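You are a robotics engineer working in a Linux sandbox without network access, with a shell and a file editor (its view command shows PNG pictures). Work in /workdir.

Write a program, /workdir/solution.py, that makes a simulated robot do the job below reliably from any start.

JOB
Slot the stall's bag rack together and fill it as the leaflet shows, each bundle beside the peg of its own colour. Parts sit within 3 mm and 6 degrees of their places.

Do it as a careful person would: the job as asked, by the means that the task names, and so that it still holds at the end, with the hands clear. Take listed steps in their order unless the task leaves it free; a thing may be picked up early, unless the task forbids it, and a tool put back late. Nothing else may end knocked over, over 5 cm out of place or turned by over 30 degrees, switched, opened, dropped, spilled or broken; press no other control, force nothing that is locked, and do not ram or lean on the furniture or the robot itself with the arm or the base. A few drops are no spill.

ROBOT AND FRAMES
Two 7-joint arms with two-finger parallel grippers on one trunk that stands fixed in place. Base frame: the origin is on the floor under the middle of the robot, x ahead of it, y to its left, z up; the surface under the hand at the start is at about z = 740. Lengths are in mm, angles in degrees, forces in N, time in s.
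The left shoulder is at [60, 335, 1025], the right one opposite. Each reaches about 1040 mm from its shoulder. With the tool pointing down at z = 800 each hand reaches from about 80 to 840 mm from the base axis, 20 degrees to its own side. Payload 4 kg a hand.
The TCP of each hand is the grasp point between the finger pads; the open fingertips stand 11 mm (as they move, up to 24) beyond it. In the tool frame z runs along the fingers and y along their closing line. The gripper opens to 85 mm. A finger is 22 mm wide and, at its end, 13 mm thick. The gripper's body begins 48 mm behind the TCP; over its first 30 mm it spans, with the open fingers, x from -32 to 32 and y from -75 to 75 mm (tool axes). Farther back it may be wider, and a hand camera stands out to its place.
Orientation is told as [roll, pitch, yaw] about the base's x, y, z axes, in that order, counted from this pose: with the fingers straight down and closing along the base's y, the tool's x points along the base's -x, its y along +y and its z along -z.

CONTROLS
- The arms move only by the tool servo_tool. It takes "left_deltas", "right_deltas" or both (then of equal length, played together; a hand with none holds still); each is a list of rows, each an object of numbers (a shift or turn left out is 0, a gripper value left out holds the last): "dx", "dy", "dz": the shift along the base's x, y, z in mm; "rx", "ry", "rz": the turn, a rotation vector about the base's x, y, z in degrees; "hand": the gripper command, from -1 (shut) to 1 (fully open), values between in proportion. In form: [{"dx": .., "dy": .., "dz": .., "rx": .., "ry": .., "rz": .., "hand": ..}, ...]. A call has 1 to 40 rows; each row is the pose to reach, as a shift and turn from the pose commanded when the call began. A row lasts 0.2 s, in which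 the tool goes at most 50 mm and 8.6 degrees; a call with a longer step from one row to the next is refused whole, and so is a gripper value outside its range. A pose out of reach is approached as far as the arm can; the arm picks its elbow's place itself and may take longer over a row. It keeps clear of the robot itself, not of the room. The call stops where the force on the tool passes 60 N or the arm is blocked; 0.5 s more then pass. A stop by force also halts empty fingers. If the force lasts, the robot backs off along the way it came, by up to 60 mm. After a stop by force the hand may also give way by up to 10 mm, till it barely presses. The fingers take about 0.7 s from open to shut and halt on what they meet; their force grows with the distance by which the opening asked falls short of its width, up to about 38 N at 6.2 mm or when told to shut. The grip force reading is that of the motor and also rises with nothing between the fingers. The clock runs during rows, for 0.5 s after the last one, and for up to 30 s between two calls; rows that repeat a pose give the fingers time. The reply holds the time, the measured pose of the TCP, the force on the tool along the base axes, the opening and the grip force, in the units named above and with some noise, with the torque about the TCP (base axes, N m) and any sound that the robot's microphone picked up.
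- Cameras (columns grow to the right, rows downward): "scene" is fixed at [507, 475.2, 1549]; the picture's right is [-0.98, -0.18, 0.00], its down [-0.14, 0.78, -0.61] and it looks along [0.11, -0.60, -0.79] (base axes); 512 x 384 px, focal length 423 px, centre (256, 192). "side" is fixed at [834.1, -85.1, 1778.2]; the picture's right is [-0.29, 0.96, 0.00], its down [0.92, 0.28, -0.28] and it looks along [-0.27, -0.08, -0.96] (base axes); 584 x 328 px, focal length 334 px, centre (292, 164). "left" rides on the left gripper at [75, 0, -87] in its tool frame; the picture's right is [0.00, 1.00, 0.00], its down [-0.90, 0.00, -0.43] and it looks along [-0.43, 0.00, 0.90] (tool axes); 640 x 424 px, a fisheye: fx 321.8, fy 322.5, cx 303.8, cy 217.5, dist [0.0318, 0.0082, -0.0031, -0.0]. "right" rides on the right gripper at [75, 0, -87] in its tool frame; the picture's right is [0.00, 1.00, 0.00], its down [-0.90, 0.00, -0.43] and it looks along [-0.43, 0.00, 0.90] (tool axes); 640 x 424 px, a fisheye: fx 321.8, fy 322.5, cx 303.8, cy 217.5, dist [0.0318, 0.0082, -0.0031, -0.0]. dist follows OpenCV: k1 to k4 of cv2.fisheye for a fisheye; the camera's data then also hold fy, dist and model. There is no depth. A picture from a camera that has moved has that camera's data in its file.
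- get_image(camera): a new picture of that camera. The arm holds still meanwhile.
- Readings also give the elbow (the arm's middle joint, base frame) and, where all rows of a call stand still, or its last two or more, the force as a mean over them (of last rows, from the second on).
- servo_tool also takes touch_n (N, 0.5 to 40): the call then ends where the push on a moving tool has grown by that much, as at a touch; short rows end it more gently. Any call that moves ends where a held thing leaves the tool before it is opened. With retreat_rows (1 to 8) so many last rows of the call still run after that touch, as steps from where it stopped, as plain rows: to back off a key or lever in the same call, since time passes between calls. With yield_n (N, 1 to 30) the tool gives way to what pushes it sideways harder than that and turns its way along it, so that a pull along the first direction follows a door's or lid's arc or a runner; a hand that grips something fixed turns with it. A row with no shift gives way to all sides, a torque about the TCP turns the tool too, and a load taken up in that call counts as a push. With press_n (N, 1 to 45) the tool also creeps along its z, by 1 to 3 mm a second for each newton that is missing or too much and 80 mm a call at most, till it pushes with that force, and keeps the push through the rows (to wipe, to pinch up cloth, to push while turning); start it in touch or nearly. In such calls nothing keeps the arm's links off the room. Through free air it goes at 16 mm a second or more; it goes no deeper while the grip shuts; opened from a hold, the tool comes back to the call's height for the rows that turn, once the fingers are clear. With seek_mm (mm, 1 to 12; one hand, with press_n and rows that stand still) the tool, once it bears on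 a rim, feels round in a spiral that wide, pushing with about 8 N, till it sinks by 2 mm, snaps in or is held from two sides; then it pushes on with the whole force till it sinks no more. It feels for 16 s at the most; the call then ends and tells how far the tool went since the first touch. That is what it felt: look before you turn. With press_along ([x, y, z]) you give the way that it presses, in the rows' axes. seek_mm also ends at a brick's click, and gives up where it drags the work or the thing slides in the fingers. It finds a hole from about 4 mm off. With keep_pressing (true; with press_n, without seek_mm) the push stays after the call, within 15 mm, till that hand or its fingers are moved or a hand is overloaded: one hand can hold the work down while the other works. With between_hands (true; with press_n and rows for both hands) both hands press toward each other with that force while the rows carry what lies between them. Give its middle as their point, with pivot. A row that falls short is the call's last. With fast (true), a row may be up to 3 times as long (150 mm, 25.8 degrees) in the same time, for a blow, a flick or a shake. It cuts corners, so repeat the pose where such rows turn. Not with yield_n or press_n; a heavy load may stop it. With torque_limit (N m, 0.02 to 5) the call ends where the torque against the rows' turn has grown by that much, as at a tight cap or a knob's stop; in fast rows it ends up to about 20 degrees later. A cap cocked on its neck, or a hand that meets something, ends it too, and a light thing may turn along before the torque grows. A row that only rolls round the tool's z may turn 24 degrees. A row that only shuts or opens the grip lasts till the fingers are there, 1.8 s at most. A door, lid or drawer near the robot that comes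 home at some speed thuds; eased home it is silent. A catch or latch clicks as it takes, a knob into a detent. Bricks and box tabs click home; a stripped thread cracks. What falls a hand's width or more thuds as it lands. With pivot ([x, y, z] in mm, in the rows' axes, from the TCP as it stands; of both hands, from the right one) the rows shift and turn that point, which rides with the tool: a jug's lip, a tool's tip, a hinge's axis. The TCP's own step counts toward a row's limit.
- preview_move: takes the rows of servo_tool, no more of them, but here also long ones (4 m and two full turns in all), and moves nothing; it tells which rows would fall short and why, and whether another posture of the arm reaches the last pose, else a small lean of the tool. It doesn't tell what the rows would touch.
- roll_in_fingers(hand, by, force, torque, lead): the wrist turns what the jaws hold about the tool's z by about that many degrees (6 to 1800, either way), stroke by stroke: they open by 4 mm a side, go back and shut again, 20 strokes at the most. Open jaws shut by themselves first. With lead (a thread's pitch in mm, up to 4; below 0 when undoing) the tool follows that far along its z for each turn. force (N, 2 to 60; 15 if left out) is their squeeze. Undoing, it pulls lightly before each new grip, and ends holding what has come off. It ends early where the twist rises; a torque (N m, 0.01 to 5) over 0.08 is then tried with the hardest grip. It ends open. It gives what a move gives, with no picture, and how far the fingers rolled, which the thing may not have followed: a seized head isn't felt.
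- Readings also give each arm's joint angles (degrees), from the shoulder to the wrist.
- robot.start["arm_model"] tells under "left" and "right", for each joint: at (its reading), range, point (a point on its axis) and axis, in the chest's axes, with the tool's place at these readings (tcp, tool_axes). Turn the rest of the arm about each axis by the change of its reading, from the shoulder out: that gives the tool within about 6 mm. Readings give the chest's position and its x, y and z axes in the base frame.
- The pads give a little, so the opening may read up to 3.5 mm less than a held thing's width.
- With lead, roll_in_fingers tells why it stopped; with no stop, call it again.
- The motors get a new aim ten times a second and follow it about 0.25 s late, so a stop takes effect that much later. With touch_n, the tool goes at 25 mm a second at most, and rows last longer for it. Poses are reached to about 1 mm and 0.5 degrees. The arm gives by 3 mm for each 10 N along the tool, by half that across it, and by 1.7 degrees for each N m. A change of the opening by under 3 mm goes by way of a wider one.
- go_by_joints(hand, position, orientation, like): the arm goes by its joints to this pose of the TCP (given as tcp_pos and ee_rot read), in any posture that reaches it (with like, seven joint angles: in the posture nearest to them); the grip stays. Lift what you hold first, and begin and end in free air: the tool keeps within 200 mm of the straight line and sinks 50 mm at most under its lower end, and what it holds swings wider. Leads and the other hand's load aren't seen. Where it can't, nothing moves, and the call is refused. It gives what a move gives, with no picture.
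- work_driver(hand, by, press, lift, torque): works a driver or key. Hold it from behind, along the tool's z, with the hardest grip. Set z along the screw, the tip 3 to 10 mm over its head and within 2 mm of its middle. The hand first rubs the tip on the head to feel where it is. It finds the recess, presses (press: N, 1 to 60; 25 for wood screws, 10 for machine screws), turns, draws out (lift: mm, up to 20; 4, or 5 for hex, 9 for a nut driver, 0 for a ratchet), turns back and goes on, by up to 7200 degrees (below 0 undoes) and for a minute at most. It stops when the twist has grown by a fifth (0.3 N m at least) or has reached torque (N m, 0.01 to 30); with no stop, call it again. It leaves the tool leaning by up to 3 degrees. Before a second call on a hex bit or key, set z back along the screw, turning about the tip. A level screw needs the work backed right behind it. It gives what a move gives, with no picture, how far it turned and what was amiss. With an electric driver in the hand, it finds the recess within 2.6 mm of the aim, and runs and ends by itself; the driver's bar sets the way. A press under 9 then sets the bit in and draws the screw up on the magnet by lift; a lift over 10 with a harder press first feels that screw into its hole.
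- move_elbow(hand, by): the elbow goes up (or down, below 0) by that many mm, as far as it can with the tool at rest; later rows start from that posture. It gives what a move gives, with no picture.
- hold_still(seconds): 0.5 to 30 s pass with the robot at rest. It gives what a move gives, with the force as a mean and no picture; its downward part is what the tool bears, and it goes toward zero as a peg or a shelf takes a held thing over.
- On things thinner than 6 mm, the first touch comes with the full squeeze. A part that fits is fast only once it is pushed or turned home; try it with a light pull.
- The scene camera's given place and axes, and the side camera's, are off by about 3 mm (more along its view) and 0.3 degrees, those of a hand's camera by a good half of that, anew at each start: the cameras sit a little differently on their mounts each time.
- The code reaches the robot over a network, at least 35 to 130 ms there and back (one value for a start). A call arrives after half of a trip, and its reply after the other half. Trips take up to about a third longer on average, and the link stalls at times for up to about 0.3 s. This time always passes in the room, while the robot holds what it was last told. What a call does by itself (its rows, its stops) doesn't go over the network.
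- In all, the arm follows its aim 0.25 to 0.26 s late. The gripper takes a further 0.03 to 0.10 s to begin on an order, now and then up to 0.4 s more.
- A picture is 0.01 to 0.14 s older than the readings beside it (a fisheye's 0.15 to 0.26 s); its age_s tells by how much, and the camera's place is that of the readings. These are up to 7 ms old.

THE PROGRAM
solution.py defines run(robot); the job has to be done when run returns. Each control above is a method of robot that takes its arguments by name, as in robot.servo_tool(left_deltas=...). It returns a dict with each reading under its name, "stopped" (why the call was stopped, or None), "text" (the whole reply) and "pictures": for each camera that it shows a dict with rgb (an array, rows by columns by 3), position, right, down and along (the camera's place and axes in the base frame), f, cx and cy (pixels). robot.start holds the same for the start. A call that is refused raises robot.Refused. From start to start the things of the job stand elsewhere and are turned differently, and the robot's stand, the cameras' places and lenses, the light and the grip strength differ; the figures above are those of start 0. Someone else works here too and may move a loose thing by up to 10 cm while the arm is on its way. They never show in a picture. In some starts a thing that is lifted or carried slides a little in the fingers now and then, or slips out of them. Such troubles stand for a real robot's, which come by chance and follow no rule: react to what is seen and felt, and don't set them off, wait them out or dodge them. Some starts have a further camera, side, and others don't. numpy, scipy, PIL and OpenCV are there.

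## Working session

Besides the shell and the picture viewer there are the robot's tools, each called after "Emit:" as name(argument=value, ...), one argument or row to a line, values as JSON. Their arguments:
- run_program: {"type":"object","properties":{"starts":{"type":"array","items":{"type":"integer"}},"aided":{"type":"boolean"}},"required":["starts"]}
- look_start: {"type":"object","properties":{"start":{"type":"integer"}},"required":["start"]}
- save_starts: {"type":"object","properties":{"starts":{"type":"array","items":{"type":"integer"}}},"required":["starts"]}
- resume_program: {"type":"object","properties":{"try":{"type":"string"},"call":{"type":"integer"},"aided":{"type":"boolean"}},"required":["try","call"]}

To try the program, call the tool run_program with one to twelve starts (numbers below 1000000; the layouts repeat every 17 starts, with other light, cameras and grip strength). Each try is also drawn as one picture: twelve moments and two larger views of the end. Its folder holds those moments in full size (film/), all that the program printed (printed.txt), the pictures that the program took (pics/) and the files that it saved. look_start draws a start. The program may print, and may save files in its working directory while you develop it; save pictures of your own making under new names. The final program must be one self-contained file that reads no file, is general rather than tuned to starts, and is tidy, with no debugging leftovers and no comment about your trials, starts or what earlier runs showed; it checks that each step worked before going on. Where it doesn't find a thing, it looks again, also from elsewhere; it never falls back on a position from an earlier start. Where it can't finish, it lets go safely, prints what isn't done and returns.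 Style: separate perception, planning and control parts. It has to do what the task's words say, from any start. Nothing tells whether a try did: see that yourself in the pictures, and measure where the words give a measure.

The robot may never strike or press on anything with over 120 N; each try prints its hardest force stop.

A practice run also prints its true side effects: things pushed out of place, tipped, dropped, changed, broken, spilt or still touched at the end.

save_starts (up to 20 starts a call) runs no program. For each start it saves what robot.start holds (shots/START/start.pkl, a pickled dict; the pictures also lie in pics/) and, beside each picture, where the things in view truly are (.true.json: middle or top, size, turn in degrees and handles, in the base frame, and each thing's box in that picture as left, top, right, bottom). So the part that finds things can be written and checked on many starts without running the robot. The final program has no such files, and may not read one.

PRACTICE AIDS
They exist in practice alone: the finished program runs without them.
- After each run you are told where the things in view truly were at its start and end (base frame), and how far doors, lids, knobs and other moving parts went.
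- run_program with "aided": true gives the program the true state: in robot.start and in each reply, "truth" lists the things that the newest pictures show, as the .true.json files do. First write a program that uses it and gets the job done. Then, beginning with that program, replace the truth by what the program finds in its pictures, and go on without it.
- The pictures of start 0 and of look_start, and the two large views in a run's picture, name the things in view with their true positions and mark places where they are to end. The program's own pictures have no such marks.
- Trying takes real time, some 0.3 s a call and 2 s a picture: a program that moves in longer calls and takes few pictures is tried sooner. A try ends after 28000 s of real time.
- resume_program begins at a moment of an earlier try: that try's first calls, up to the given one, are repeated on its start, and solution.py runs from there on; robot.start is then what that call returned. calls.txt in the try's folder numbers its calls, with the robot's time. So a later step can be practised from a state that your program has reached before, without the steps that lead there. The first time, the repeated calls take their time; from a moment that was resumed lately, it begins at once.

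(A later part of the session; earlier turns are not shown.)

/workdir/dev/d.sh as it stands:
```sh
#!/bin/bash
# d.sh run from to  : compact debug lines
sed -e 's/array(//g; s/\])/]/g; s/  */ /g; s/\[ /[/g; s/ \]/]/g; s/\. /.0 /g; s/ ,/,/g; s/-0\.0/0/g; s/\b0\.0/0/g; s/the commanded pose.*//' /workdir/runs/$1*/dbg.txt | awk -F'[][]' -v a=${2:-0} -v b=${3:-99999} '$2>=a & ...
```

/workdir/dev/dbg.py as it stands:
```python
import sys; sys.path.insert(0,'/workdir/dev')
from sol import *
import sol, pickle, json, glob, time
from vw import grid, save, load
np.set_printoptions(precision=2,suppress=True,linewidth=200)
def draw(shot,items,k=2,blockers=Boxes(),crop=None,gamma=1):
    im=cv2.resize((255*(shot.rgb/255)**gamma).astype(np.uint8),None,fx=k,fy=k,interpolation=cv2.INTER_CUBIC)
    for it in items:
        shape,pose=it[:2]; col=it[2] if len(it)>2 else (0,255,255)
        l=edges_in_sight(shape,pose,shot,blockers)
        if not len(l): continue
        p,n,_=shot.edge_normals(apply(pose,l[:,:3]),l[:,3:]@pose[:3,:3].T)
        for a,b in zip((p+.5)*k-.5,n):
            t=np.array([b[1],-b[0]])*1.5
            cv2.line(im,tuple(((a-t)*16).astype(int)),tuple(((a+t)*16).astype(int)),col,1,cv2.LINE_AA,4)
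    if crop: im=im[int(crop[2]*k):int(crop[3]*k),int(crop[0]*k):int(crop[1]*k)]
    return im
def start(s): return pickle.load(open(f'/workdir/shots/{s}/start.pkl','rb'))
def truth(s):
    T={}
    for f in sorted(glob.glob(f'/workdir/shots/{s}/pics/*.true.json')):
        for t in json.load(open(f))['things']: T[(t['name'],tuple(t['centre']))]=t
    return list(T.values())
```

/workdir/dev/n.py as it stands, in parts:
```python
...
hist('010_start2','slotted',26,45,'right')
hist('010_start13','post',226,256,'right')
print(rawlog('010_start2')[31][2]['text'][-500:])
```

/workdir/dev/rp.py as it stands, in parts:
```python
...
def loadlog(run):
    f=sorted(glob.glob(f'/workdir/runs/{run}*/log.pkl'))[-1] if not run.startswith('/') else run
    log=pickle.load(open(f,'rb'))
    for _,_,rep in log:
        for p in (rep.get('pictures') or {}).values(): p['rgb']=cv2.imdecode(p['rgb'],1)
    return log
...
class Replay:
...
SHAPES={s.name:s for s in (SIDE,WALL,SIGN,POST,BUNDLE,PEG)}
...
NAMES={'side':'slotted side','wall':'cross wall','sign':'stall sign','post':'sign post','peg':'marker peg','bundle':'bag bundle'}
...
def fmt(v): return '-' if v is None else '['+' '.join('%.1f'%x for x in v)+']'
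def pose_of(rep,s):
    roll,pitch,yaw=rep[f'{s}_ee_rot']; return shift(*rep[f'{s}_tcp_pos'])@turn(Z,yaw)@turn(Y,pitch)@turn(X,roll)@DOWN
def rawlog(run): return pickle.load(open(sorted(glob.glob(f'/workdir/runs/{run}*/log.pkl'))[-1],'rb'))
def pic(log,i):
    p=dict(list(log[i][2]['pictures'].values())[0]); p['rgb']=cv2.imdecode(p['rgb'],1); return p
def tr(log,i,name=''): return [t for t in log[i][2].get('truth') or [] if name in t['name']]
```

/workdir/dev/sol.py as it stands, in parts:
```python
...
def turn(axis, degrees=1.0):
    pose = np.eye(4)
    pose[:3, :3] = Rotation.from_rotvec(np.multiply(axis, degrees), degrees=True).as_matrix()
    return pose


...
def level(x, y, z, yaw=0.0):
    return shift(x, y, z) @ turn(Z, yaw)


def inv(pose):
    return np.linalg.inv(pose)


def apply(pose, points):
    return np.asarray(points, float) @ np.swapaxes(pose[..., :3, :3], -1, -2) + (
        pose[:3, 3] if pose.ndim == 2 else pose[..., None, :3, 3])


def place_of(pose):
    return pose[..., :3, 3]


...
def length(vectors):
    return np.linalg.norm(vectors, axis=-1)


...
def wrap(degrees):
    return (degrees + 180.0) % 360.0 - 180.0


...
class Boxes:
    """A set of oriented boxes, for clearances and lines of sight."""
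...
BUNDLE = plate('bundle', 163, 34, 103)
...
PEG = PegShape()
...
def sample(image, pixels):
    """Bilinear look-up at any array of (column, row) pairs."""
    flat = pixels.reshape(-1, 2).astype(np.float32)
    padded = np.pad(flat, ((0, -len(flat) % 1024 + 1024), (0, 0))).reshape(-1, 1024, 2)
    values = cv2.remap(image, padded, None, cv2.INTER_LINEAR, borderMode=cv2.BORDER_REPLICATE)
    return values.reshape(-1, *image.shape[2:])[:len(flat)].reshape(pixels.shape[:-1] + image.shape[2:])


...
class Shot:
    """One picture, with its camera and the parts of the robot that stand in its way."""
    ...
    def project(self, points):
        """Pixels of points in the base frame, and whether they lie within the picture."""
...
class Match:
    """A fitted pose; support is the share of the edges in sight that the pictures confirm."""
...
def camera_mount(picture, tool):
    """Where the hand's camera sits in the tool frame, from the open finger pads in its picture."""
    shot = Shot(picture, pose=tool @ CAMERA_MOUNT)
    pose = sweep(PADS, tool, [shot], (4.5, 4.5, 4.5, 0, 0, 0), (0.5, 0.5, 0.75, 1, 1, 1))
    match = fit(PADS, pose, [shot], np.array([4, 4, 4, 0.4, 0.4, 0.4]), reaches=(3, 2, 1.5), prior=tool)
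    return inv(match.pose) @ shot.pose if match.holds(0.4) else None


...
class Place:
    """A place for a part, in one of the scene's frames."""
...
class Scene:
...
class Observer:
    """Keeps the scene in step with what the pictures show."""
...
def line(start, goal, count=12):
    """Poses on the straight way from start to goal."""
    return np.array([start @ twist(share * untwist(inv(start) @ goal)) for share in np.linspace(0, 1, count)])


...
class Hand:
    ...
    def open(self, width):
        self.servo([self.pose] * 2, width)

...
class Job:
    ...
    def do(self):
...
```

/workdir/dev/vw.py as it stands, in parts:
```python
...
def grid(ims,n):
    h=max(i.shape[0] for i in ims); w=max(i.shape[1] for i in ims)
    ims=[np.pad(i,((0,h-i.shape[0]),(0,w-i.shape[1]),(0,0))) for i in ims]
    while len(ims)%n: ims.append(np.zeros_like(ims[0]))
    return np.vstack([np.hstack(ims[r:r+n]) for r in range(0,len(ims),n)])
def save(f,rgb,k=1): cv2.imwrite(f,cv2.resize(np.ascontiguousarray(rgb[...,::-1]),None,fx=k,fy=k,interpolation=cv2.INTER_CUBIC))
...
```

View /workdir/start0/pics/000_scene.png

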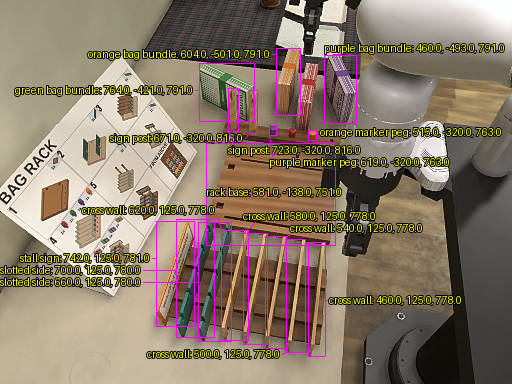

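View /workdir/runs/010_start5/film.png

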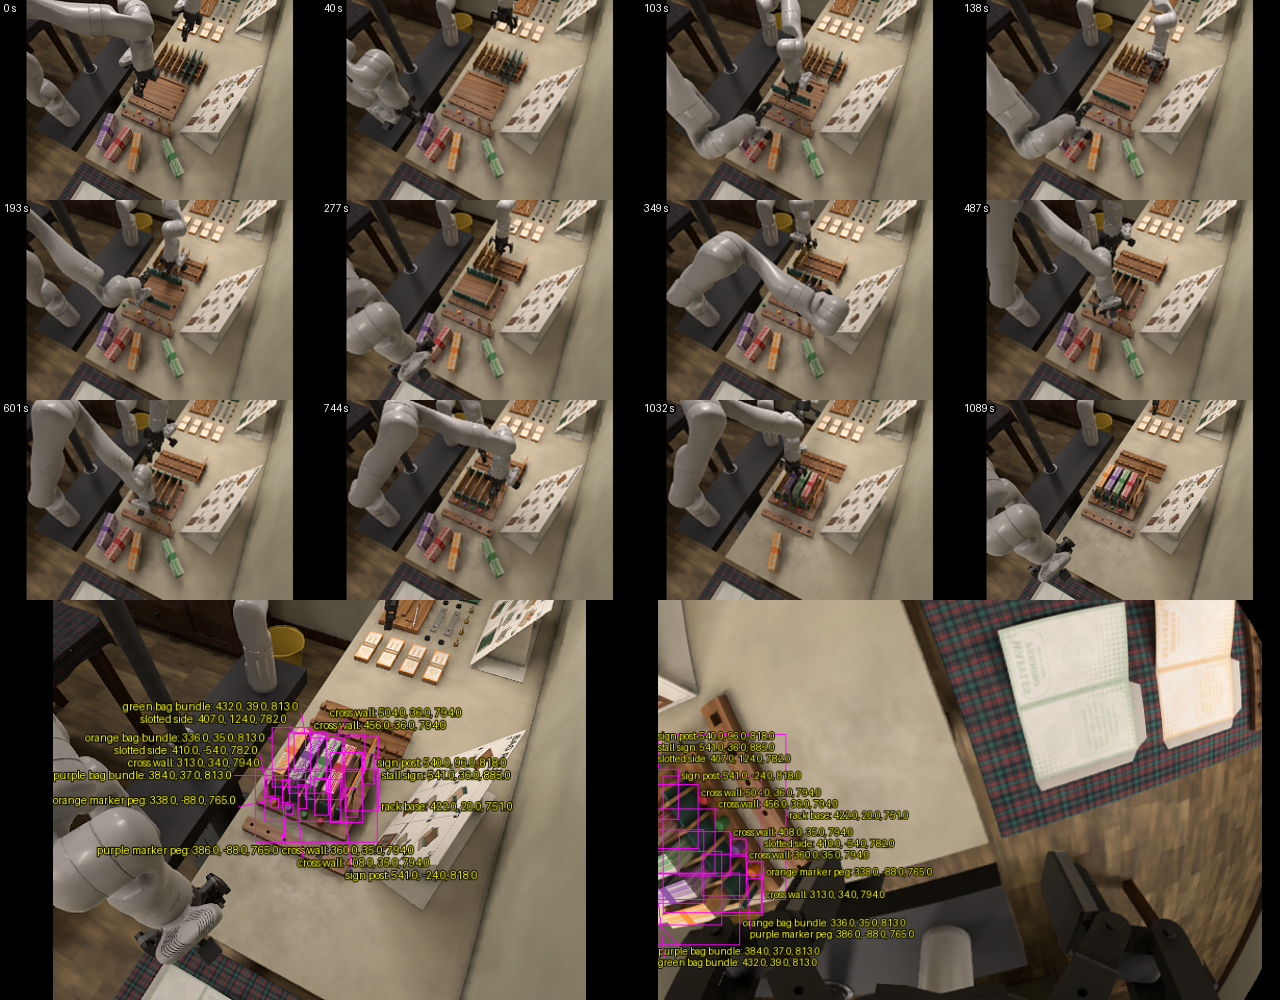

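```bash
cd /workdir/dev && ./d.sh 010_start5 | grep -v "register\|servo" | awk '/MOVE sign/{f=1} f' | head -90
```

```text
[398] MOVE sign left rack [0 132.0 135.] 0 drop 0 t 744.2
[400] confirm sign (1.0, 54, [-1.8, -1.6, 0, -0.8, 0, 0.1])
[412] in hand sign 98 (0.61, [-0.2, 0.6, -0.]) (0.68, [-0.6, 1.7, 0.7]) 
[412] change [1.2 -1.2 1.5 0 0 0.2]
[415] in hand sign 97 (0.77, [0, 0.4, 0.1]) (0.6, [-0.5, -2.8, 0.7]) 
[415] change [0.2 0.4 0.5 0.1 -0.1 0.2]
[417] short -11.9 [-0.1 -0.1 -11.9]
[419] in hand sign 88 (0.8, [0, 0.1, 0.]) (0.77, [-0.2, 0.7, 0.4]) 
[419] home True [-0.3 0.4 -12.0 0.1 0 -0.2]
[423] in hand sign 99 (0.72, [-0.1, 0.1, 0.2]) (0.65, [-0.9, -1.9, 1.4]) 
[423] change [0.3 0.9 1.1 0.1 -0.2 -0.2]
[425] short -11.9 [0 0 -11.9]
[427] in hand sign 88 (0.8, [0, 0.2, -0.]) (0.81, [0, 0.3, -0.]) 
[427] home True [-1.0 1.2 -11.3 0.1 0 0.3]
[431] in hand sign 100 (0.72, [-0.1, -0.2, 0.1]) (0.7, [-0.2, -0.1, 0.4]) 
[431] change [0.8 0.6 -0.6 0.1 -0.1 0.1]
[434] in hand sign 99 (0.78, [0., 0., 0.]) (0.77, [0., -0., 0.]) 
[434] change [0 -0.4 -0.8 0 0 -0.3]
[436] short -11.9 [0.3 -0.1 -11.9]
[438] in hand sign 89 (0.81, [-0.1, 0, 0.]) (0.83, [-0.2, -0.1, 0.2]) 
[438] home True [-0.8 0.3 -11.3 0 0 -0.]
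[442] in hand sign 100 (0.74, [0, -0.1, 0.1]) (0.74, [0, -0.2, 0.1]) 
[442] change [1.4 0.6 0.2 0 -0.1 0.]
[445] in hand sign 99 (0.77, [0, 0.1, 0.]) (0.77, [0.1, 0.1, -0.]) 
[445] change [-0.5 0 0 0.1 0 0.]
[447] short -11.9 [0.2 -0.1 -11.9]
[449] in hand sign 89 (0.82, [0.1, 0, -0.]) (0.81, [0.2, -0.1, -0.2]) 
[449] home True [-0.9 0.7 -11.8 0.1 0 0.1]
[450] Setback: the sign does not go in
[450] MOVE away sign stand
[454] in hand sign 20 (1.0, [-0.1, 0, 0.]) (1.0, [-0.3, 3.1, 0.4]) 
[454] change [-0.1 0 0 0 0 0.]
[456] in hand sign 20 (0.95, [-0.1, 0, 0.]) (0.95, [-0.3, -1.7, 0.4]) 
[456] change [-0.1 0 0 0 0 -0.]
[458] short -0.5 [0.2 0.4 -0.5]
[459] in hand sign 20 (1.0, [-0.1, 0, 0.]) (1.0, [-0.3, -0.3, 0.4]) 
[459] home True [0.1 -0.2 -0.6 0.1 0.4 0.]
[463] verify 0.55 40 [-0.3 -0.1 0 0 0.2 0.1]
[463] MOVE sign left rack [0 132.0 135.] 1 drop 0 t 860.7
[465] confirm sign (0.98, 43, [-0.7, -4.2, 0, 0.2, 0, -0.1])
[472] in hand sign 30 (0.93, [0., -0., 0.]) (0.84, [-0.7, -5.0, 4.1]) 
[472] change [3.0 0.7 -1.1 0.1 0 -0.1]
[474] in hand sign 30 (0.73, [-0., 0., -0.]) (1.0, [-3.0, -7.5, 7.9]) SLID
[474] change [3.0 -0.6 -4.0 0 -7.9 -0.]
[476] in hand sign 18 (0.94, [0.2, 0, 0.]) (1.0, [0.5, 3.1, -1.5]) 
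[476] change [0 -0.6 0.4 0 0 0.3]
[478] short 0.9 [0.3 -0.7 0.9]
[479] in hand sign 18 (0.94, [-0.1, 0, -0.]) (0.89, [0.3, 3.5, -0.6]) 
[479] home True [-0.9 0 0.4 0.1 0 -0.2]
[483] verify 0.98 50 [1.8 -0.3 -0.3 -0.1 0.1 -0.1]
[483] MOVE red bundle right rack [0 72.0 52.] 19 drop 27.0 t 895.0
[486] confirm red bundle (0.56, 62, [3.3, -0.8, 0, 0, 0, 0.5])
[497] in hand red bundle 148 (0.64, [0.1, -0.4, 0.1]) (0.7, [-2.4, -1.1, -0.6]) 
[497] change [4.1 -0.6 0.3 0.1 -0.1 -0.1]
[500] in hand red bundle 150 (0.67, [0.1, -0.2, 0.1]) (0.67, [-2.9, -0.8, -0.2]) 
[500] change [-0.2 -0.1 -0.3 0 -0.1 -0.1]
[503] in hand red bundle 151 (0.66, [0.1, -0.1, -0.]) (0.63, [-0.9, -2.0, 2.]) 
[503] change [0.2 -0.7 -1.1 -0.1 0 -0.1]
[507] in hand red bundle 114 (0.67, [0., -0., 0.]) (0.65, [-1.6, -1.8, 2.6]) 
[507] home True [-0.3 -1.4 -0.7 0 0 0.3]
[511] verify 0.69 170 [-1.7 -0.3 0.3 0.4 0.8 0.5]
[511] MOVE green bundle right rack [0 24.0 52.] 14 drop 21.0 t 951.5
[513] confirm green bundle (0.59, 68, [0.6, 0.8, 0, 0, 0, -0.8])
[522] in hand green bundle 150 (0.41, [0.2, 0.4, -0.1]) (0.65, [5.9, -0.7, -0.1]) SLID
[522] change [5.7 -0.2 -0.2 0 0.1 -0.]
[525] in hand green bundle 154 (0.66, [0, 0.1, -0.]) (0.65, [0, 0.2, -0.1]) 
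[525] change [0.7 0.4 0.7 -0.1 0 0.]
[528] in hand green bundle 153 (0.63, [0.1, -0.3, 0.]) (0.69, [-3.3, 0.1, 3.]) 
[528] change [-0.4 0 -0.9 -0.1 0 -0.1]
[532] in hand green bundle 129 (0.63, [-0.1, 0.1, 0.]) (0.65, [-1.3, -1.5, 2.3]) 
[532] home True [-0.5 0.6 -0.5 0 0 -0.]
[536] verify 0.74 163 [-3.4 0 0 -0.3 -0.1 -0.3]
[536] MOVE purple bundle right rack [0 -24.0 52.] 17 drop 21.0 t 996.0
[539] confirm purple bundle (0.53, 68, [1.7, -0.7, 0, 0, 0, -0.2])
[548] in hand purple bundle 128 (0.52, [0.4, 0.6, 0.1]) (0.54, [0, 0.9, 0.3]) 
[548] change [0.9 0.7 0.3 0 -0.1 0.2]
[551] in hand purple bundle 126 (0.63, [0, 0.1, 0.]) (0.66, [-3.4, -0.4, 3.5]) 
[551] change [0 0 0.8 0.2 0 0.3]
[555] in hand purple bundle 107 (0.63, [-0.1, 0.1, 0.]) (0.69, [2.2, 1.0, -2.7]) 
[555] home True [0.3 0.3 -0.3 0 0.1 -0.1]
[559] verify 0.68 157 [-2.3 -0.5 -1.0 -0.1 0.7 -0.3]
[559] MOVE orange bundle right rack [0 -72.0 52.] 14 drop 21.0 t 1036.8
[562] confirm orange bundle (0.61, 62, [2.0, -0.6, -0.1, 0, 0, 0.2])
[572] in hand orange bundle 162 (0.45, [0., 1., 0.]) (0.65, [-2.5, 1.6, 0.5]) SLID
[572] change [-2.0 -1.2 1.5 -0.1 -0.5 -0.2]
[575] in hand orange bundle 157 (0.68, [0, -0.6, -0.1]) (0.7, [-0.8, -0.5, -0.4]) 
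[575] change [-0.1 0.8 -0.9 0.2 0.1 -0.3]
[579] in hand orange bundle 108 (0.59, [0.1, 0, -0.1]) (0.58, [-0.4, -2.3, 0.3]) 
[579] home True [-0.2 -0.3 -0.1 0 0 0.2]
[583] verify 0.73 160 [-2.4 -0.3 0.6 0.3 0.8 -0.]
```

```bash
cd /workdir/dev && cat > b1.py <<'E'
from rp import *
log=rawlog('010_start5')
ims=[]
for i in (485,486,499,500,510,511):
    print(i,log[i][0],log[i][1] if log[i][0]=='get_image' else '',[ (t['name'],t['centre'],t['size'],t['yaw']) for t in tr(log,i,'bundle')])
for i in (513,524,525,535):
    print(i,log[i][0],log[i][1] if log[i][0]=='get_image' else '',[ (t['name'],t['centre'],t['size'],t['yaw'],t['tilt']) for t in tr(log,i,'green bag')])
    if log[i][0]!='get_image': continue
    sh=Shot(pic(log,i)); t=tr(log,i,'green bag')
    if not t: continue
    t=t[0]; P=level(*t['centre'],t['yaw'])
    u,v=sh.project(place_of(P))[0]; half=160; u=np.clip(u,half,640-half); v=np.clip(v,half,424-half)
    ims.append(draw(sh,[],k=2,crop=(u-half,u+half,v-half,v+half)))
save('../v/a.png',grid(ims,2))
E
python3 b1.py
```

```text
485 servo_tool  [('orange bag bundle', [477.0, -344.0, 791.0], [163.0, 34.0, 103.0], -72.0), ('purple bag bundle', [300.0, -316.0, 791.0], [163.0, 34.0, 103.0], -79.0), ('green bag bundle', [644.0, -294.0, 791.0], [163.0, 34.0, 103.0], -40.0)]
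486 get_image {'camera': 'right'} [('orange bag bundle', [477.0, -344.0, 791.0], [163.0, 34.0, 103.0], -72.0), ('purple bag bundle', [300.0, -316.0, 791.0], [163.0, 34.0, 103.0], -79.0), ('green bag bundle', [644.0, -294.0, 791.0], [163.0, 34.0, 103.0], -40.0)]
499 get_image {'camera': 'right'} [('orange bag bundle', [477.0, -344.0, 791.0], [163.0, 34.0, 103.0], -72.0), ('purple bag bundle', [300.0, -316.0, 791.0], [163.0, 34.0, 103.0], -79.0), ('green bag bundle', [644.0, -294.0, 791.0], [163.0, 34.0, 103.0], -40.0)]
500 get_image {'camera': 'left'} [('orange bag bundle', [477.0, -344.0, 791.0], [163.0, 34.0, 103.0], -72.0), ('purple bag bundle', [300.0, -316.0, 791.0], [163.0, 34.0, 103.0], -79.0), ('green bag bundle', [644.0, -294.0, 791.0], [163.0, 34.0, 103.0], -40.0)]
510 get_image {'camera': 'right'} [('orange bag bundle', [477.0, -344.0, 791.0], [163.0, 34.0, 103.0], -72.0), ('purple bag bundle', [300.0, -316.0, 791.0], [163.0, 34.0, 103.0], -79.0), ('green bag bundle', [644.0, -294.0, 791.0], [163.0, 34.0, 103.0], -40.0)]
511 get_image {'camera': 'left'} [('orange bag bundle', [477.0, -344.0, 791.0], [163.0, 34.0, 103.0], -72.0), ('purple bag bundle', [300.0, -316.0, 791.0], [163.0, 34.0, 103.0], -79.0), ('green bag bundle', [644.0, -294.0, 791.0], [163.0, 34.0, 103.0], -40.0)]
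513 get_image {'camera': 'right'} [('green bag bundle', [644.0, -294.0, 791.0], [163.0, 34.0, 103.0], -40.0, 0)]
524 get_image {'camera': 'right'} [('green bag bundle', [431.0, 39.0, 929.0], [163.0, 34.0, 103.0], 91.0, 0)]
525 get_image {'camera': 'left'} [('green bag bundle', [431.0, 39.0, 929.0], [163.0, 34.0, 103.0], 91.0, 0)]
535 get_image {'camera': 'right'} [('green bag bundle', [432.0, 39.0, 813.0], [163.0, 34.0, 103.0], 90.0, 0)]
```

View /workdir/v/a.png

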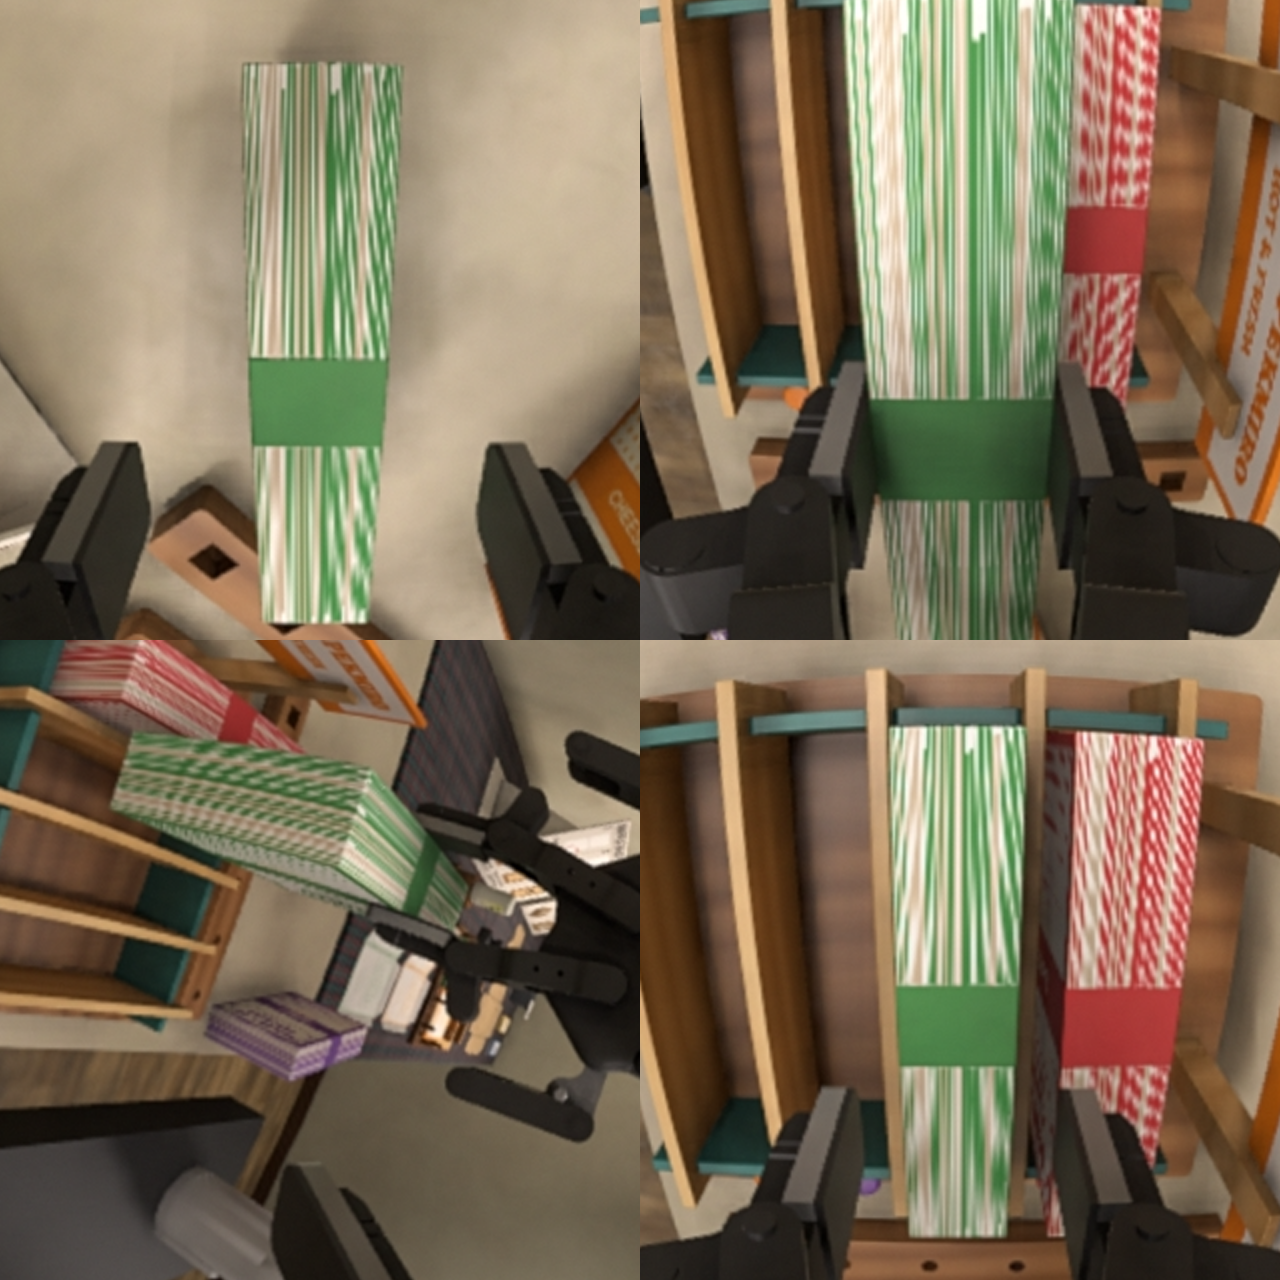

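```bash
cd /workdir/dev && cat > b2.py <<'E'
from rp import *
import vw
ims=[]
for run in ('010_start5','010_start0','010_start13'):
    log=rawlog(run)
    mount={s:camera_mount(dict(log[0][2]['pictures'][s],rgb=cv2.imdecode(log[0][2]['pictures'][s]['rgb'],1)),pose_of(log[0][2],s)) for s in ('left','right')}
    seen=set()
    for i,(n,k,rep) in enumerate(log):
        if n!='get_image' or log[i-1][0]!='servo_tool': continue
        s=k['camera']; T=pose_of(log[i-1][2],s)
        for t in tr(log,i,'bag bundle'):
            c=np.array(t['centre'],float); l=apply(inv(T),c)
            if abs(l[1])<8 and 60<l[2]<130 and abs(l[0])<45 and (t['name'],c[2]) not in seen:
                seen.add((t['name'],c[2]))
                sh=Shot(pic(log,i),pose=T@mount[s]); P=level(*c,t['yaw'])
                if (P[:3,0]@T[:3,0])<0: P=P@turn(Z,180)
                u=np.arange(-95,95,.2); v=np.arange(-20,20,.4)
                pts=apply(P,np.stack(np.broadcast_arrays(u[None],v[:,None],52.0),-1))
                im=sample(sh.rgb,sh.project(pts)[0]).clip(0,255).astype(np.uint8).copy()
                for x in (-81.5,-15,15,81.5): cv2.line(im,(int((x+95)*5),0),(int((x+95)*5),12),(0,0,255),1)
                cv2.putText(im,f'{run[9:]} {i} z{c[2]:.0f}',(2,95),0,.4,(0,0,0),1)
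                ims.append(im)
save('../v/a.png',grid(ims[:12],1))
E
python3 b2.py
```

```text
(no output)
```

View /workdir/v/a.png

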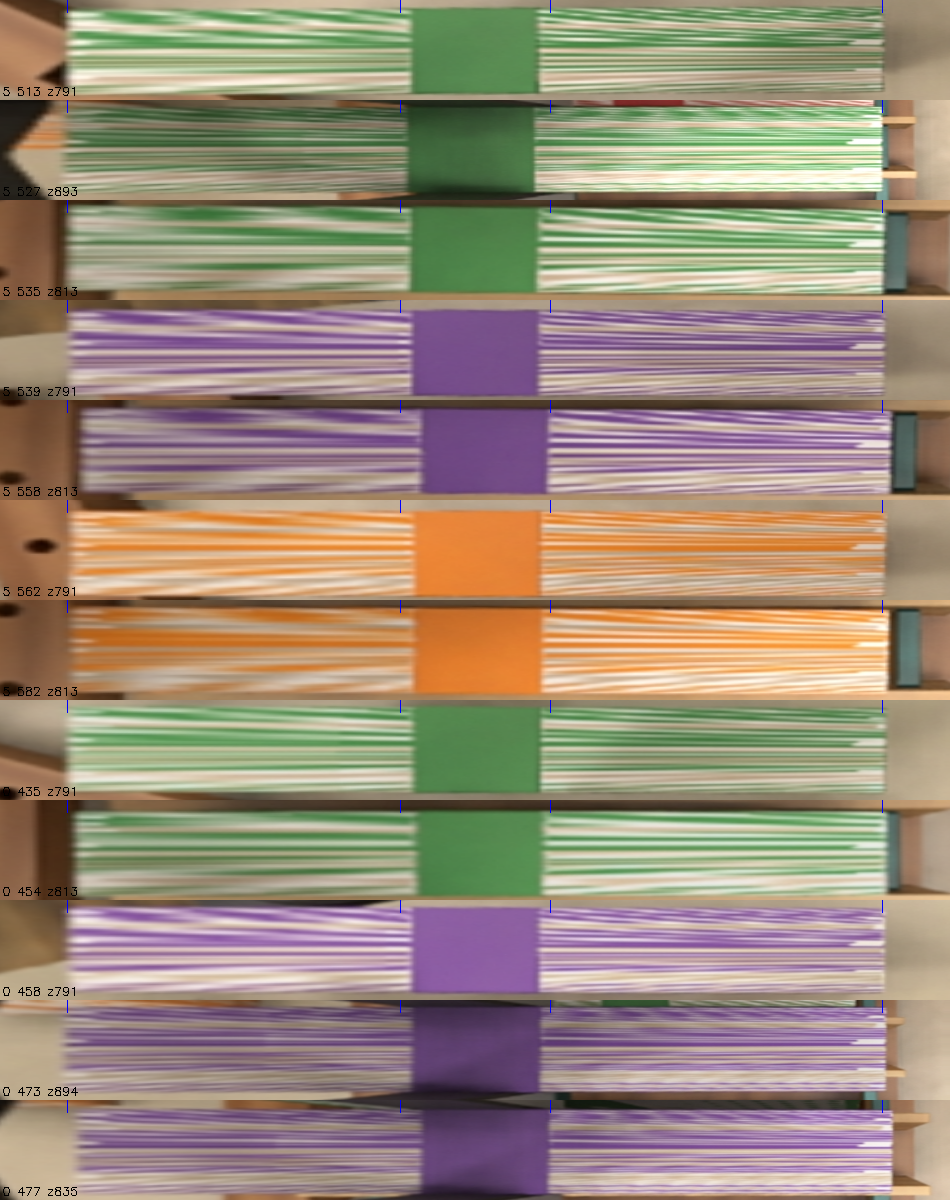

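```bash
cd /workdir/dev && cat > wrap.py <<'E'


import pickle, traceback, time
np.set_printoptions(precision=2, suppress=True, linewidth=200)
_run = run
EVENTS = []
def _pack(v, scene):
    if isinstance(v, Shot): return ('shot', v._i, v.pose, v.robot_boxes.poses, v.robot_boxes.halves)
    if isinstance(v, Part): return ('part', scene.parts.index(v))
    if isinstance(v, Boxes): return ('boxes', v.poses, v.halves)
    if isinstance(v, Place): return ('place', dict(v.__dict__))
    if isinstance(v, Match): return ('match', dict(v.__dict__))
    if isinstance(v, Shape): return ('shape', v.name)
    if isinstance(v, list): return ('list', [_pack(x, scene) for x in v])
    return ('raw', copy.deepcopy(v))
def _snap(scene):
    return dict(frames=dict(scene.frames), slots=list(scene.slots), parts=[(_pack(p.place, scene), _pack(p.seat, scene), p.held) for p in scene.parts])
def _spy(index):
    init = Shot.__init__
    def shot_init(self, picture, *a, **k):
        init(self, picture, *a, **k); self._i = picture.get('_i')
    Shot.__init__ = shot_init
    depth = [0]
    for name, f in list(vars(Observer).items()):
        if callable(f) and not name.startswith('_'):
            def g(self, *a, _f=f, _n=name, **k):
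                e = None
                if depth[0] == 0:
                    e = dict(i=index(), name=_n, args=[_pack(x, self.scene) for x in a], kw={n: _pack(x, self.scene) for n, x in k.items()}, scene=_snap(self.scene))
                    EVENTS.append(e)
                depth[0] += 1
                try: r = _f(self, *a, **k)
                finally: depth[0] -= 1
                if e: e['after'] = _snap(self.scene)
                return r
            setattr(Observer, name, g)
class Recorder:
    def __init__(s, robot):
        s._r = robot; s.start = robot.start; s.Refused = robot.Refused; s.log = []; s.log.append(('start', {}, s._slim(robot.start)))
    def _slim(s, rep):
        for k, p in (rep.get('pictures') or {}).items(): p['_i'] = (len(s.log), k)
        rep = dict(rep)
        if rep.get('pictures'):
            rep['pictures'] = {k: dict(p, rgb=cv2.imencode('.png', np.asarray(p['rgb'], np.uint8), [cv2.IMWRITE_PNG_COMPRESSION, 1])[1]) for k, p in rep['pictures'].items()}
        return rep
    def __getattr__(s, name):
        def call(**kw):
            rep = getattr(s._r, name)(**kw)
            s.log.append((name, kw, s._slim(rep)))
            return rep
        return call
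def run(robot):
    import builtins
    rec = Recorder(robot); out = open('dbg.txt', 'w')
    _spy(lambda: len(rec.log) - 1)
    def pr(*a, **k):
        builtins.print('[%d]' % (len(rec.log) - 1), *a, file=out, flush=True)
        if not str(a[0]).startswith(('  ', 'MOVE', 'missing')): builtins.print(*a)
    globals()['print'] = pr
    t0 = time.time()
    try:
        _run(rec)
    except Exception:
        pr('CRASH', traceback.format_exc()[-900:])
    finally:
        pr('real', round(time.time() - t0), 'cpu', round(time.process_time()), 'calls', len(rec.log))
        pickle.dump(rec.log, open('log.pkl', 'wb'))
        pickle.dump(EVENTS, open('events.pkl', 'wb'))
E
diff <(cat ../src/*.py) sol.py && echo same
cat > mkev.py <<'E'
import sys,pickle,glob,cv2
src=open('/workdir/dev/sol.py').read()+open('/workdir/dev/wrap.py').read()
g={'__name__':'m'}; import types; m=types.ModuleType('m'); sys.modules['m']=m; exec(src,m.__dict__)
import rp
run=sys.argv[1]; log=rp.loadlog(run)
for i,(_,_,rep) in enumerate(log):
    for k,p in (rep.get('pictures') or {}).items(): p['_i']=(i,k)
r=rp.Replay(log); m._spy(lambda:r.i); m.print=lambda *a,**k:None
try: m.Job(r).do()
except (rp.End,m.Setback) as e: print('end',e)
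print(run,r.i,len(log),len(m.EVENTS))
pickle.dump(m.EVENTS,open(sorted(glob.glob(f'/workdir/runs/{run}*'))[-1]+'/events.pkl','wb'))
E
ls -ld ../runs/010_start5; time (printf '%s\n' 010_start5 010_start0 010_start13 010_start2 010_start3 010_start12 | OMP_NUM_THREADS=1 OPENBLAS_NUM_THREADS=1 xargs -P2 -n1 python3 mkev.py)
```

```text
same
drwxr-xr-x 4 agent agent 4096 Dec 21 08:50 ../runs/010_start5
010_start0 558 559 198
010_start5 585 586 226
010_start2 264 265 63
010_start13 649 650 226
010_start3 1015 1016 332
010_start12 1071 1072 318
real	8m36.196s
user	14m46.345s
sys	0m38.727s
```

```bash
cd /workdir/dev && cat >> rp.py <<'E'
class Ev:
    def __init__(s,log,e,run): s.log,s.e,s.i,s.name,s.run=log,e,e['i'],e['name'],run
    def unpack(s,v,scene):
        k=v[0]
        if k=='shot':
            p=dict(s.log[v[1][0]][2]['pictures'][v[1][1]]); p['rgb']=cv2.imdecode(p['rgb'],1)
            sh=Shot(p,Boxes(v[3],v[4]),v[2]); sh._i=v[1]; return sh
        if k=='part': return scene.parts[v[1]]
        if k=='boxes': return Boxes(v[1],v[2])
        if k=='place': return Place(**v[1])
        if k=='match': return Match(**v[1])
        if k=='shape': return SHAPES[v[1]]
        if k=='list': return [s.unpack(x,scene) for x in v[1]]
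        return v[1]
    def scene(s,which='scene'):
        sc=Scene(); d=s.e[which]; sc.frames=dict(d['frames']); sc.slots=list(d['slots'])
        for p,(a,b,h) in zip(sc.parts,d['parts']): p.place=s.unpack(a,sc); p.seat=p.place if b[0]=='place' else None; p.held=h
        return sc
    def load(s):
        sc=s.scene(); return sc,Observer(sc),[s.unpack(a,sc) for a in s.e['args']]
    def part(s):
        return next((Scene().parts[a[1]] for a in s.e['args'] if a[0]=='part'),None)
    def truth(s,part,near):
        ts=[t for k in (s.i-1,s.i) for t in tr(s.log,k,NAMES[part.shape.name]) if part.shape not in (PEG,BUNDLE) or part.colour in t['name']]
        t=min(ts,key=lambda t:length(t['centre']-near),default=None)
        return t if t and length(t['centre']-near)<40 else None
def events(runs,*names):
    for run in runs.split():
        log=rawlog(run)
        for e in pickle.load(open(sorted(glob.glob(f'/workdir/runs/{run}*'))[-1]+'/events.pkl','rb')):
            if not names or e['name'] in names: yield Ev(log,e,run)
R10='010_start5 010_start0 010_start13 010_start2 010_start3 010_start12'
E
python3 slides.py 008_start0 009_start0 009_start5 009_start12 010_start0 010_start2 010_start3 010_start5 010_start12 010_start13 2>&1 | cut -c1-200
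```

```text
008_start0 carries 2
009_start0 348 right sign post moved [-2.0 -0.3 3.9] tilt 8 7 t since grip 36.8 rows 3  carry 13 t 744.2 grip 37.6
009_start0 364 right sign post moved [-0.2 -4.3 2.1] tilt 15 23 t since grip 86.2 rows 3  carry 13 t 793.6 grip 37.4
009_start0 365 right sign post moved [-1.0 -1.9 3.1] tilt 23 25 t since grip 87.3 rows 3  carry 13 t 794.7 grip 37.9
009_start0 carries 13
009_start5 carries 4
009_start12 66 left purple marker peg moved [-0.3 0.3 4.5] tilt 10 16 t since grip 34.8 rows 3  carry 2 t 165.2 grip 21.4
009_start12 carries 2
010_start0 carries 18
010_start2 31 right OUT slotted side t since grip 7.4 at [ 491. -201.  877.] from [600.  99. 811.] carry 1 t 105.2
010_start2 carries 5
010_start3 80 left cross wall moved [0.3 -2.3 -19.4] tilt 0 0 t since grip 2.3 rows 8 touch carry 3 t 197.6 grip 40.1
010_start3 400 right sign post moved [-0.6 -3.6 1.8] tilt 0 2 t since grip 33.7 rows 3  carry 14 t 744.7 grip 42.4
010_start3 965 left OUT stall sign t since grip 3.6 at [596. 324. 878.] from [604. 322. 815.] carry 20 t 1915.9
010_start3 carries 20
010_start5 58 left slotted side moved [2.7 -0.8 -2.9] tilt 1 3 t since grip 7.0 rows 21  carry 2 t 146.2 grip 21.0
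010_start5 69 left slotted side moved [-0.2 0.4 -19.5] tilt 0 1 t since grip 19.0 rows 4 touch carry 2 t 158.2 grip 21.2
010_start5 198 left cross wall moved [-0.2 -2.1 -2.8] tilt 0 0 t since grip 8.5 rows 3 touch carry 7 t 405.1 grip 21.1
010_start5 470 left stall sign moved [0.6 -1.7 -5.0] tilt 0 4 t since grip 6.4 rows 18  carry 15 t 875.5 grip 18.3
010_start5 carries 19
010_start12 carries 23
010_start13 94 left cross wall moved [-1.0 1.5 3.0] tilt 0 0 t since grip 30.1 rows 10 touch carry 3 t 238.3 grip 34.9
010_start13 230 right OUT None t since grip 3.6 at [ 365. -166.  897.] from [ 363. -167.  783.] carry 8 t 494.2
010_start13 418 right sign post moved [-1.7 -1.3 -19.9] tilt 0 0 t since grip 2.1 rows 8 touch carry 14 t 852.0 grip 35.8
010_start13 carries 20
```

```bash
cd /workdir/dev && cat > s2.py <<'E'
from rp import *
for run,i,s,name in (('010_start2',31,'right','slotted'),('010_start3',965,'left','sign'),('010_start13',230,'right','peg'),('010_start3',80,'left','cross'),('010_start5',69,'left','slotted'),('010_start5',58,'left','slotted'),('010_start5',470,'left','stall')):
    log=rawlog(run); print('==',run)
    for j in range(i-3,i+2):
        n,k,rep=log[j]
        if n!='servo_tool': continue
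        T=pose_of(rep,s); ts=tr(log,j,name); t=min(ts,key=lambda t:length(t['centre']-place_of(T)),default=None)
        rows=k.get(s+'_deltas')
        print(j,rep['t'],len(rows or []),rows and fmt([rows[-1][a] for a in ('dx','dy','dz','rz')]),fmt(place_of(T)),rep[s+'_width'],rep[s+'_grip_force'],rep[s+'_wrist_force'],t and (t['centre'],t['tilt']),(rep['stopped'] or '')[:60], [l for l in rep['text'].split('\n') if 'sound' in l or 'heard' in l])
E
python3 s2.py
```

```text
== 010_start2
28 96.4 17 [-0.2 0.0 -68.5 -0.0] [599.3 98.6 810.9] 29.8 0.0 [-0.2, 0.1, 0.3] ([600.0, 125.0, 780.0], 0)  []
29 97.8 2 [0.0 0.0 0.0 0.0] [599.5 98.7 811.2] 5.8 37.8 [0.5, 0.4, -0.3] ([600.0, 125.0, 780.0], 1)  []
30 100.0 8 [-0.0 -0.0 24.0 0.0] [600.5 99.3 834.9] 5.8 38.4 [0.1, 0.4, -0.6] ([600.0, 125.0, 803.0], 1)  []
31 105.2 21 [-110.2 -300.8 41.7 90.1] [490.9 -201.0 876.6] 0.0 31.5 [0.0, -0.1, -0.3] ([465.0, -202.0, 782.0], 0) stopped in row 21 (right hand): the held thing left the tool []
32 107.0 6 [-0.0 0.0 103.4 0.0] [490.3 -201.7 980.2] 0.0 32.5 [-1.2, 0.5, 0.3] ([465.0, -202.0, 782.0], 0)  []
== 010_start3
962 1910.8 17 [0.0 0.1 -66.4 -0.0] [595.4 321.6 812.9] 30.2 0.0 [0.0, 0.5, 0.3] ([604.0, 320.0, 780.0], 14)  []
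963 1912.3 2 [0.0 0.0 0.0 0.0] [604.3 322.1 815.2] 4.3 38.3 [14.2, -0.6, 0.0] ([607.0, 320.0, 781.0], 4)  []
964 1914.5 8 [0.0 -0.0 24.0 0.0] [596.5 320.7 837.9] 4.0 38.0 [0.0, -0.1, -1.0] ([596.0, 319.0, 802.0], 0)  []
965 1915.9 4 [-0.1 2.2 41.1 0.0] [595.6 324.1 877.7] 0.0 34.1 [-0.8, -0.1, -0.6] ([632.0, 320.0, 767.0], 85)  []
966 1916.6 6 [-0.0 0.0 101.6 0.0] [595.6 324.1 878.1] 0.0 34.3 [-0.7, -0.2, 1.5] ([631.0, 320.0, 764.0], 90) stopped in row 1 (left hand): the held thing left the tool;  []
== 010_start13
227 489.2 10 [0.1 -0.1 -32.1 0.0] [362.9 -167.3 783.3] 31.7 0.1 [0.7, -0.1, -0.3] ([415.0, -220.0, 763.0], 0)  []
228 490.6 2 [0.0 0.0 0.0 0.0] [362.9 -167.4 783.3] 18.7 36.1 [0.6, -0.2, -0.1] ([415.0, -220.0, 763.0], 0)  []
229 492.2 5 [0.0 0.0 10.0 0.0] [362.5 -167.8 791.6] 18.7 35.5 [-0.3, 0.1, -0.8] ([415.0, -220.0, 763.0], 0)  []
230 494.2 19 [168.1 227.8 63.0 30.1] [364.8 -166.4 897.4] 0.2 29.1 [-0.5, -0.5, 0.9] ([415.0, -220.0, 763.0], 0) stopped in row 7 (right hand): the held thing left the tool; []
231 495.8 5 [0.0 -0.0 82.6 -0.0] [366.3 -165.4 980.2] 0.2 29.1 [0.0, 0.6, 0.2] ([415.0, -220.0, 763.0], 0)  []
== 010_start3
77 189.8 3 [0.8 -0.2 -3.0 -0.1] [491.9 302.8 878.9] 29.7 0.0 [0.5, -0.4, 1.0] ([490.0, 325.0, 778.0], 0)  []
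78 194.0 18 [-0.2 0.2 -71.7 0.0] [490.6 304.0 805.8] 29.7 0.0 [-0.7, 1.0, 0.1] ([490.0, 325.0, 778.0], 0)  []
79 195.3 2 [0.0 0.0 0.0 -0.0] [490.7 304.0 806.0] 5.9 40.2 [0.4, -0.6, -0.2] ([490.0, 325.0, 778.0], 0)  []
80 197.6 8 [-0.0 0.0 24.0 -0.0] [490.5 303.4 830.4] 5.9 40.1 [-0.4, -0.3, 0.6] ([490.0, 322.0, 783.0], 0)  []
81 203.1 24 [100.4 -168.2 92.2 138.4] [591.0 134.4 924.4] 5.9 40.0 [-0.5, -0.3, -0.7] ([579.0, 122.0, 877.0], 1)  []
== 010_start5
66 155.8 10 [0.9 0.4 -34.2 0.1] [439.9 122.7 846.1] 5.9 20.7 [-0.2, 0.6, -0.7] ([414.0, 123.0, 812.0], 0)  []
69 158.2 4 [-1.1 -0.4 -9.9 0.2] [438.1 121.4 835.6] 5.9 21.2 [-0.1, -1.2, -0.3] ([412.0, 122.0, 782.0], 1)  []
70 159.3 14 [0.0 0.1 -31.9 0.0] [438.3 121.4 835.6] 5.9 21.5 [-0.1, -0.2, 0.4] ([413.0, 122.0, 782.0], 1) stopped in row 3 (left hand): the force on the tool changed  []
== 010_start5
55 138.1 17 [0.3 -0.3 -67.9 0.0] [549.8 249.8 811.8] 30.0 0.1 [0.1, 0.0, -0.2] ([550.0, 275.0, 780.0], 0)  []
56 139.2 2 [0.0 0.0 0.0 -0.0] [549.6 249.9 811.9] 5.9 20.5 [-1.6, -0.2, 0.0] ([551.0, 275.0, 780.0], 0)  []
57 141.3 8 [-0.0 0.0 24.0 -0.0] [549.6 248.6 836.7] 5.9 20.9 [-0.1, 1.2, -1.2] ([551.0, 274.0, 804.0], 1)  []
58 146.2 21 [-112.9 -127.7 41.8 89.6] [435.7 121.5 877.6] 5.9 21.0 [-0.5, -0.2, -1.1] ([413.0, 122.0, 842.0], 3)  []
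59 148.6 0 None [437.1 121.4 878.8] 5.9 21.2 [0.5, 0.5, -0.5] ([413.0, 122.0, 843.0], 3)  []
== 010_start5
467 867.8 17 [-0.0 0.0 -66.1 0.0] [514.9 254.7 815.0] 30.5 0.0 [-0.2, -0.1, -0.6] ([513.0, 274.0, 781.0], 3)  []
468 869.1 2 [0.0 0.0 0.0 0.0] [513.3 255.0 814.0] 4.1 18.0 [-2.9, -1.0, 0.8] ([512.0, 274.0, 781.0], 1)  []
469 871.3 8 [0.0 -0.0 24.0 -0.0] [514.3 255.1 838.8] 4.1 18.5 [1.1, 0.0, -0.8] ([514.0, 274.0, 805.0], 0)  []
470 875.5 18 [26.0 -236.5 166.8 0.8] [539.6 18.7 1004.8] 4.1 18.3 [0.0, -0.4, -0.9] ([540.0, 36.0, 966.0], 4)  []
471 877.0 3 [0.1 -0.0 0.0 0.0] [539.7 18.7 1004.8] 4.1 18.6 [-0.2, -0.5, -0.3] ([540.0, 36.0, 966.0], 4)  []
```

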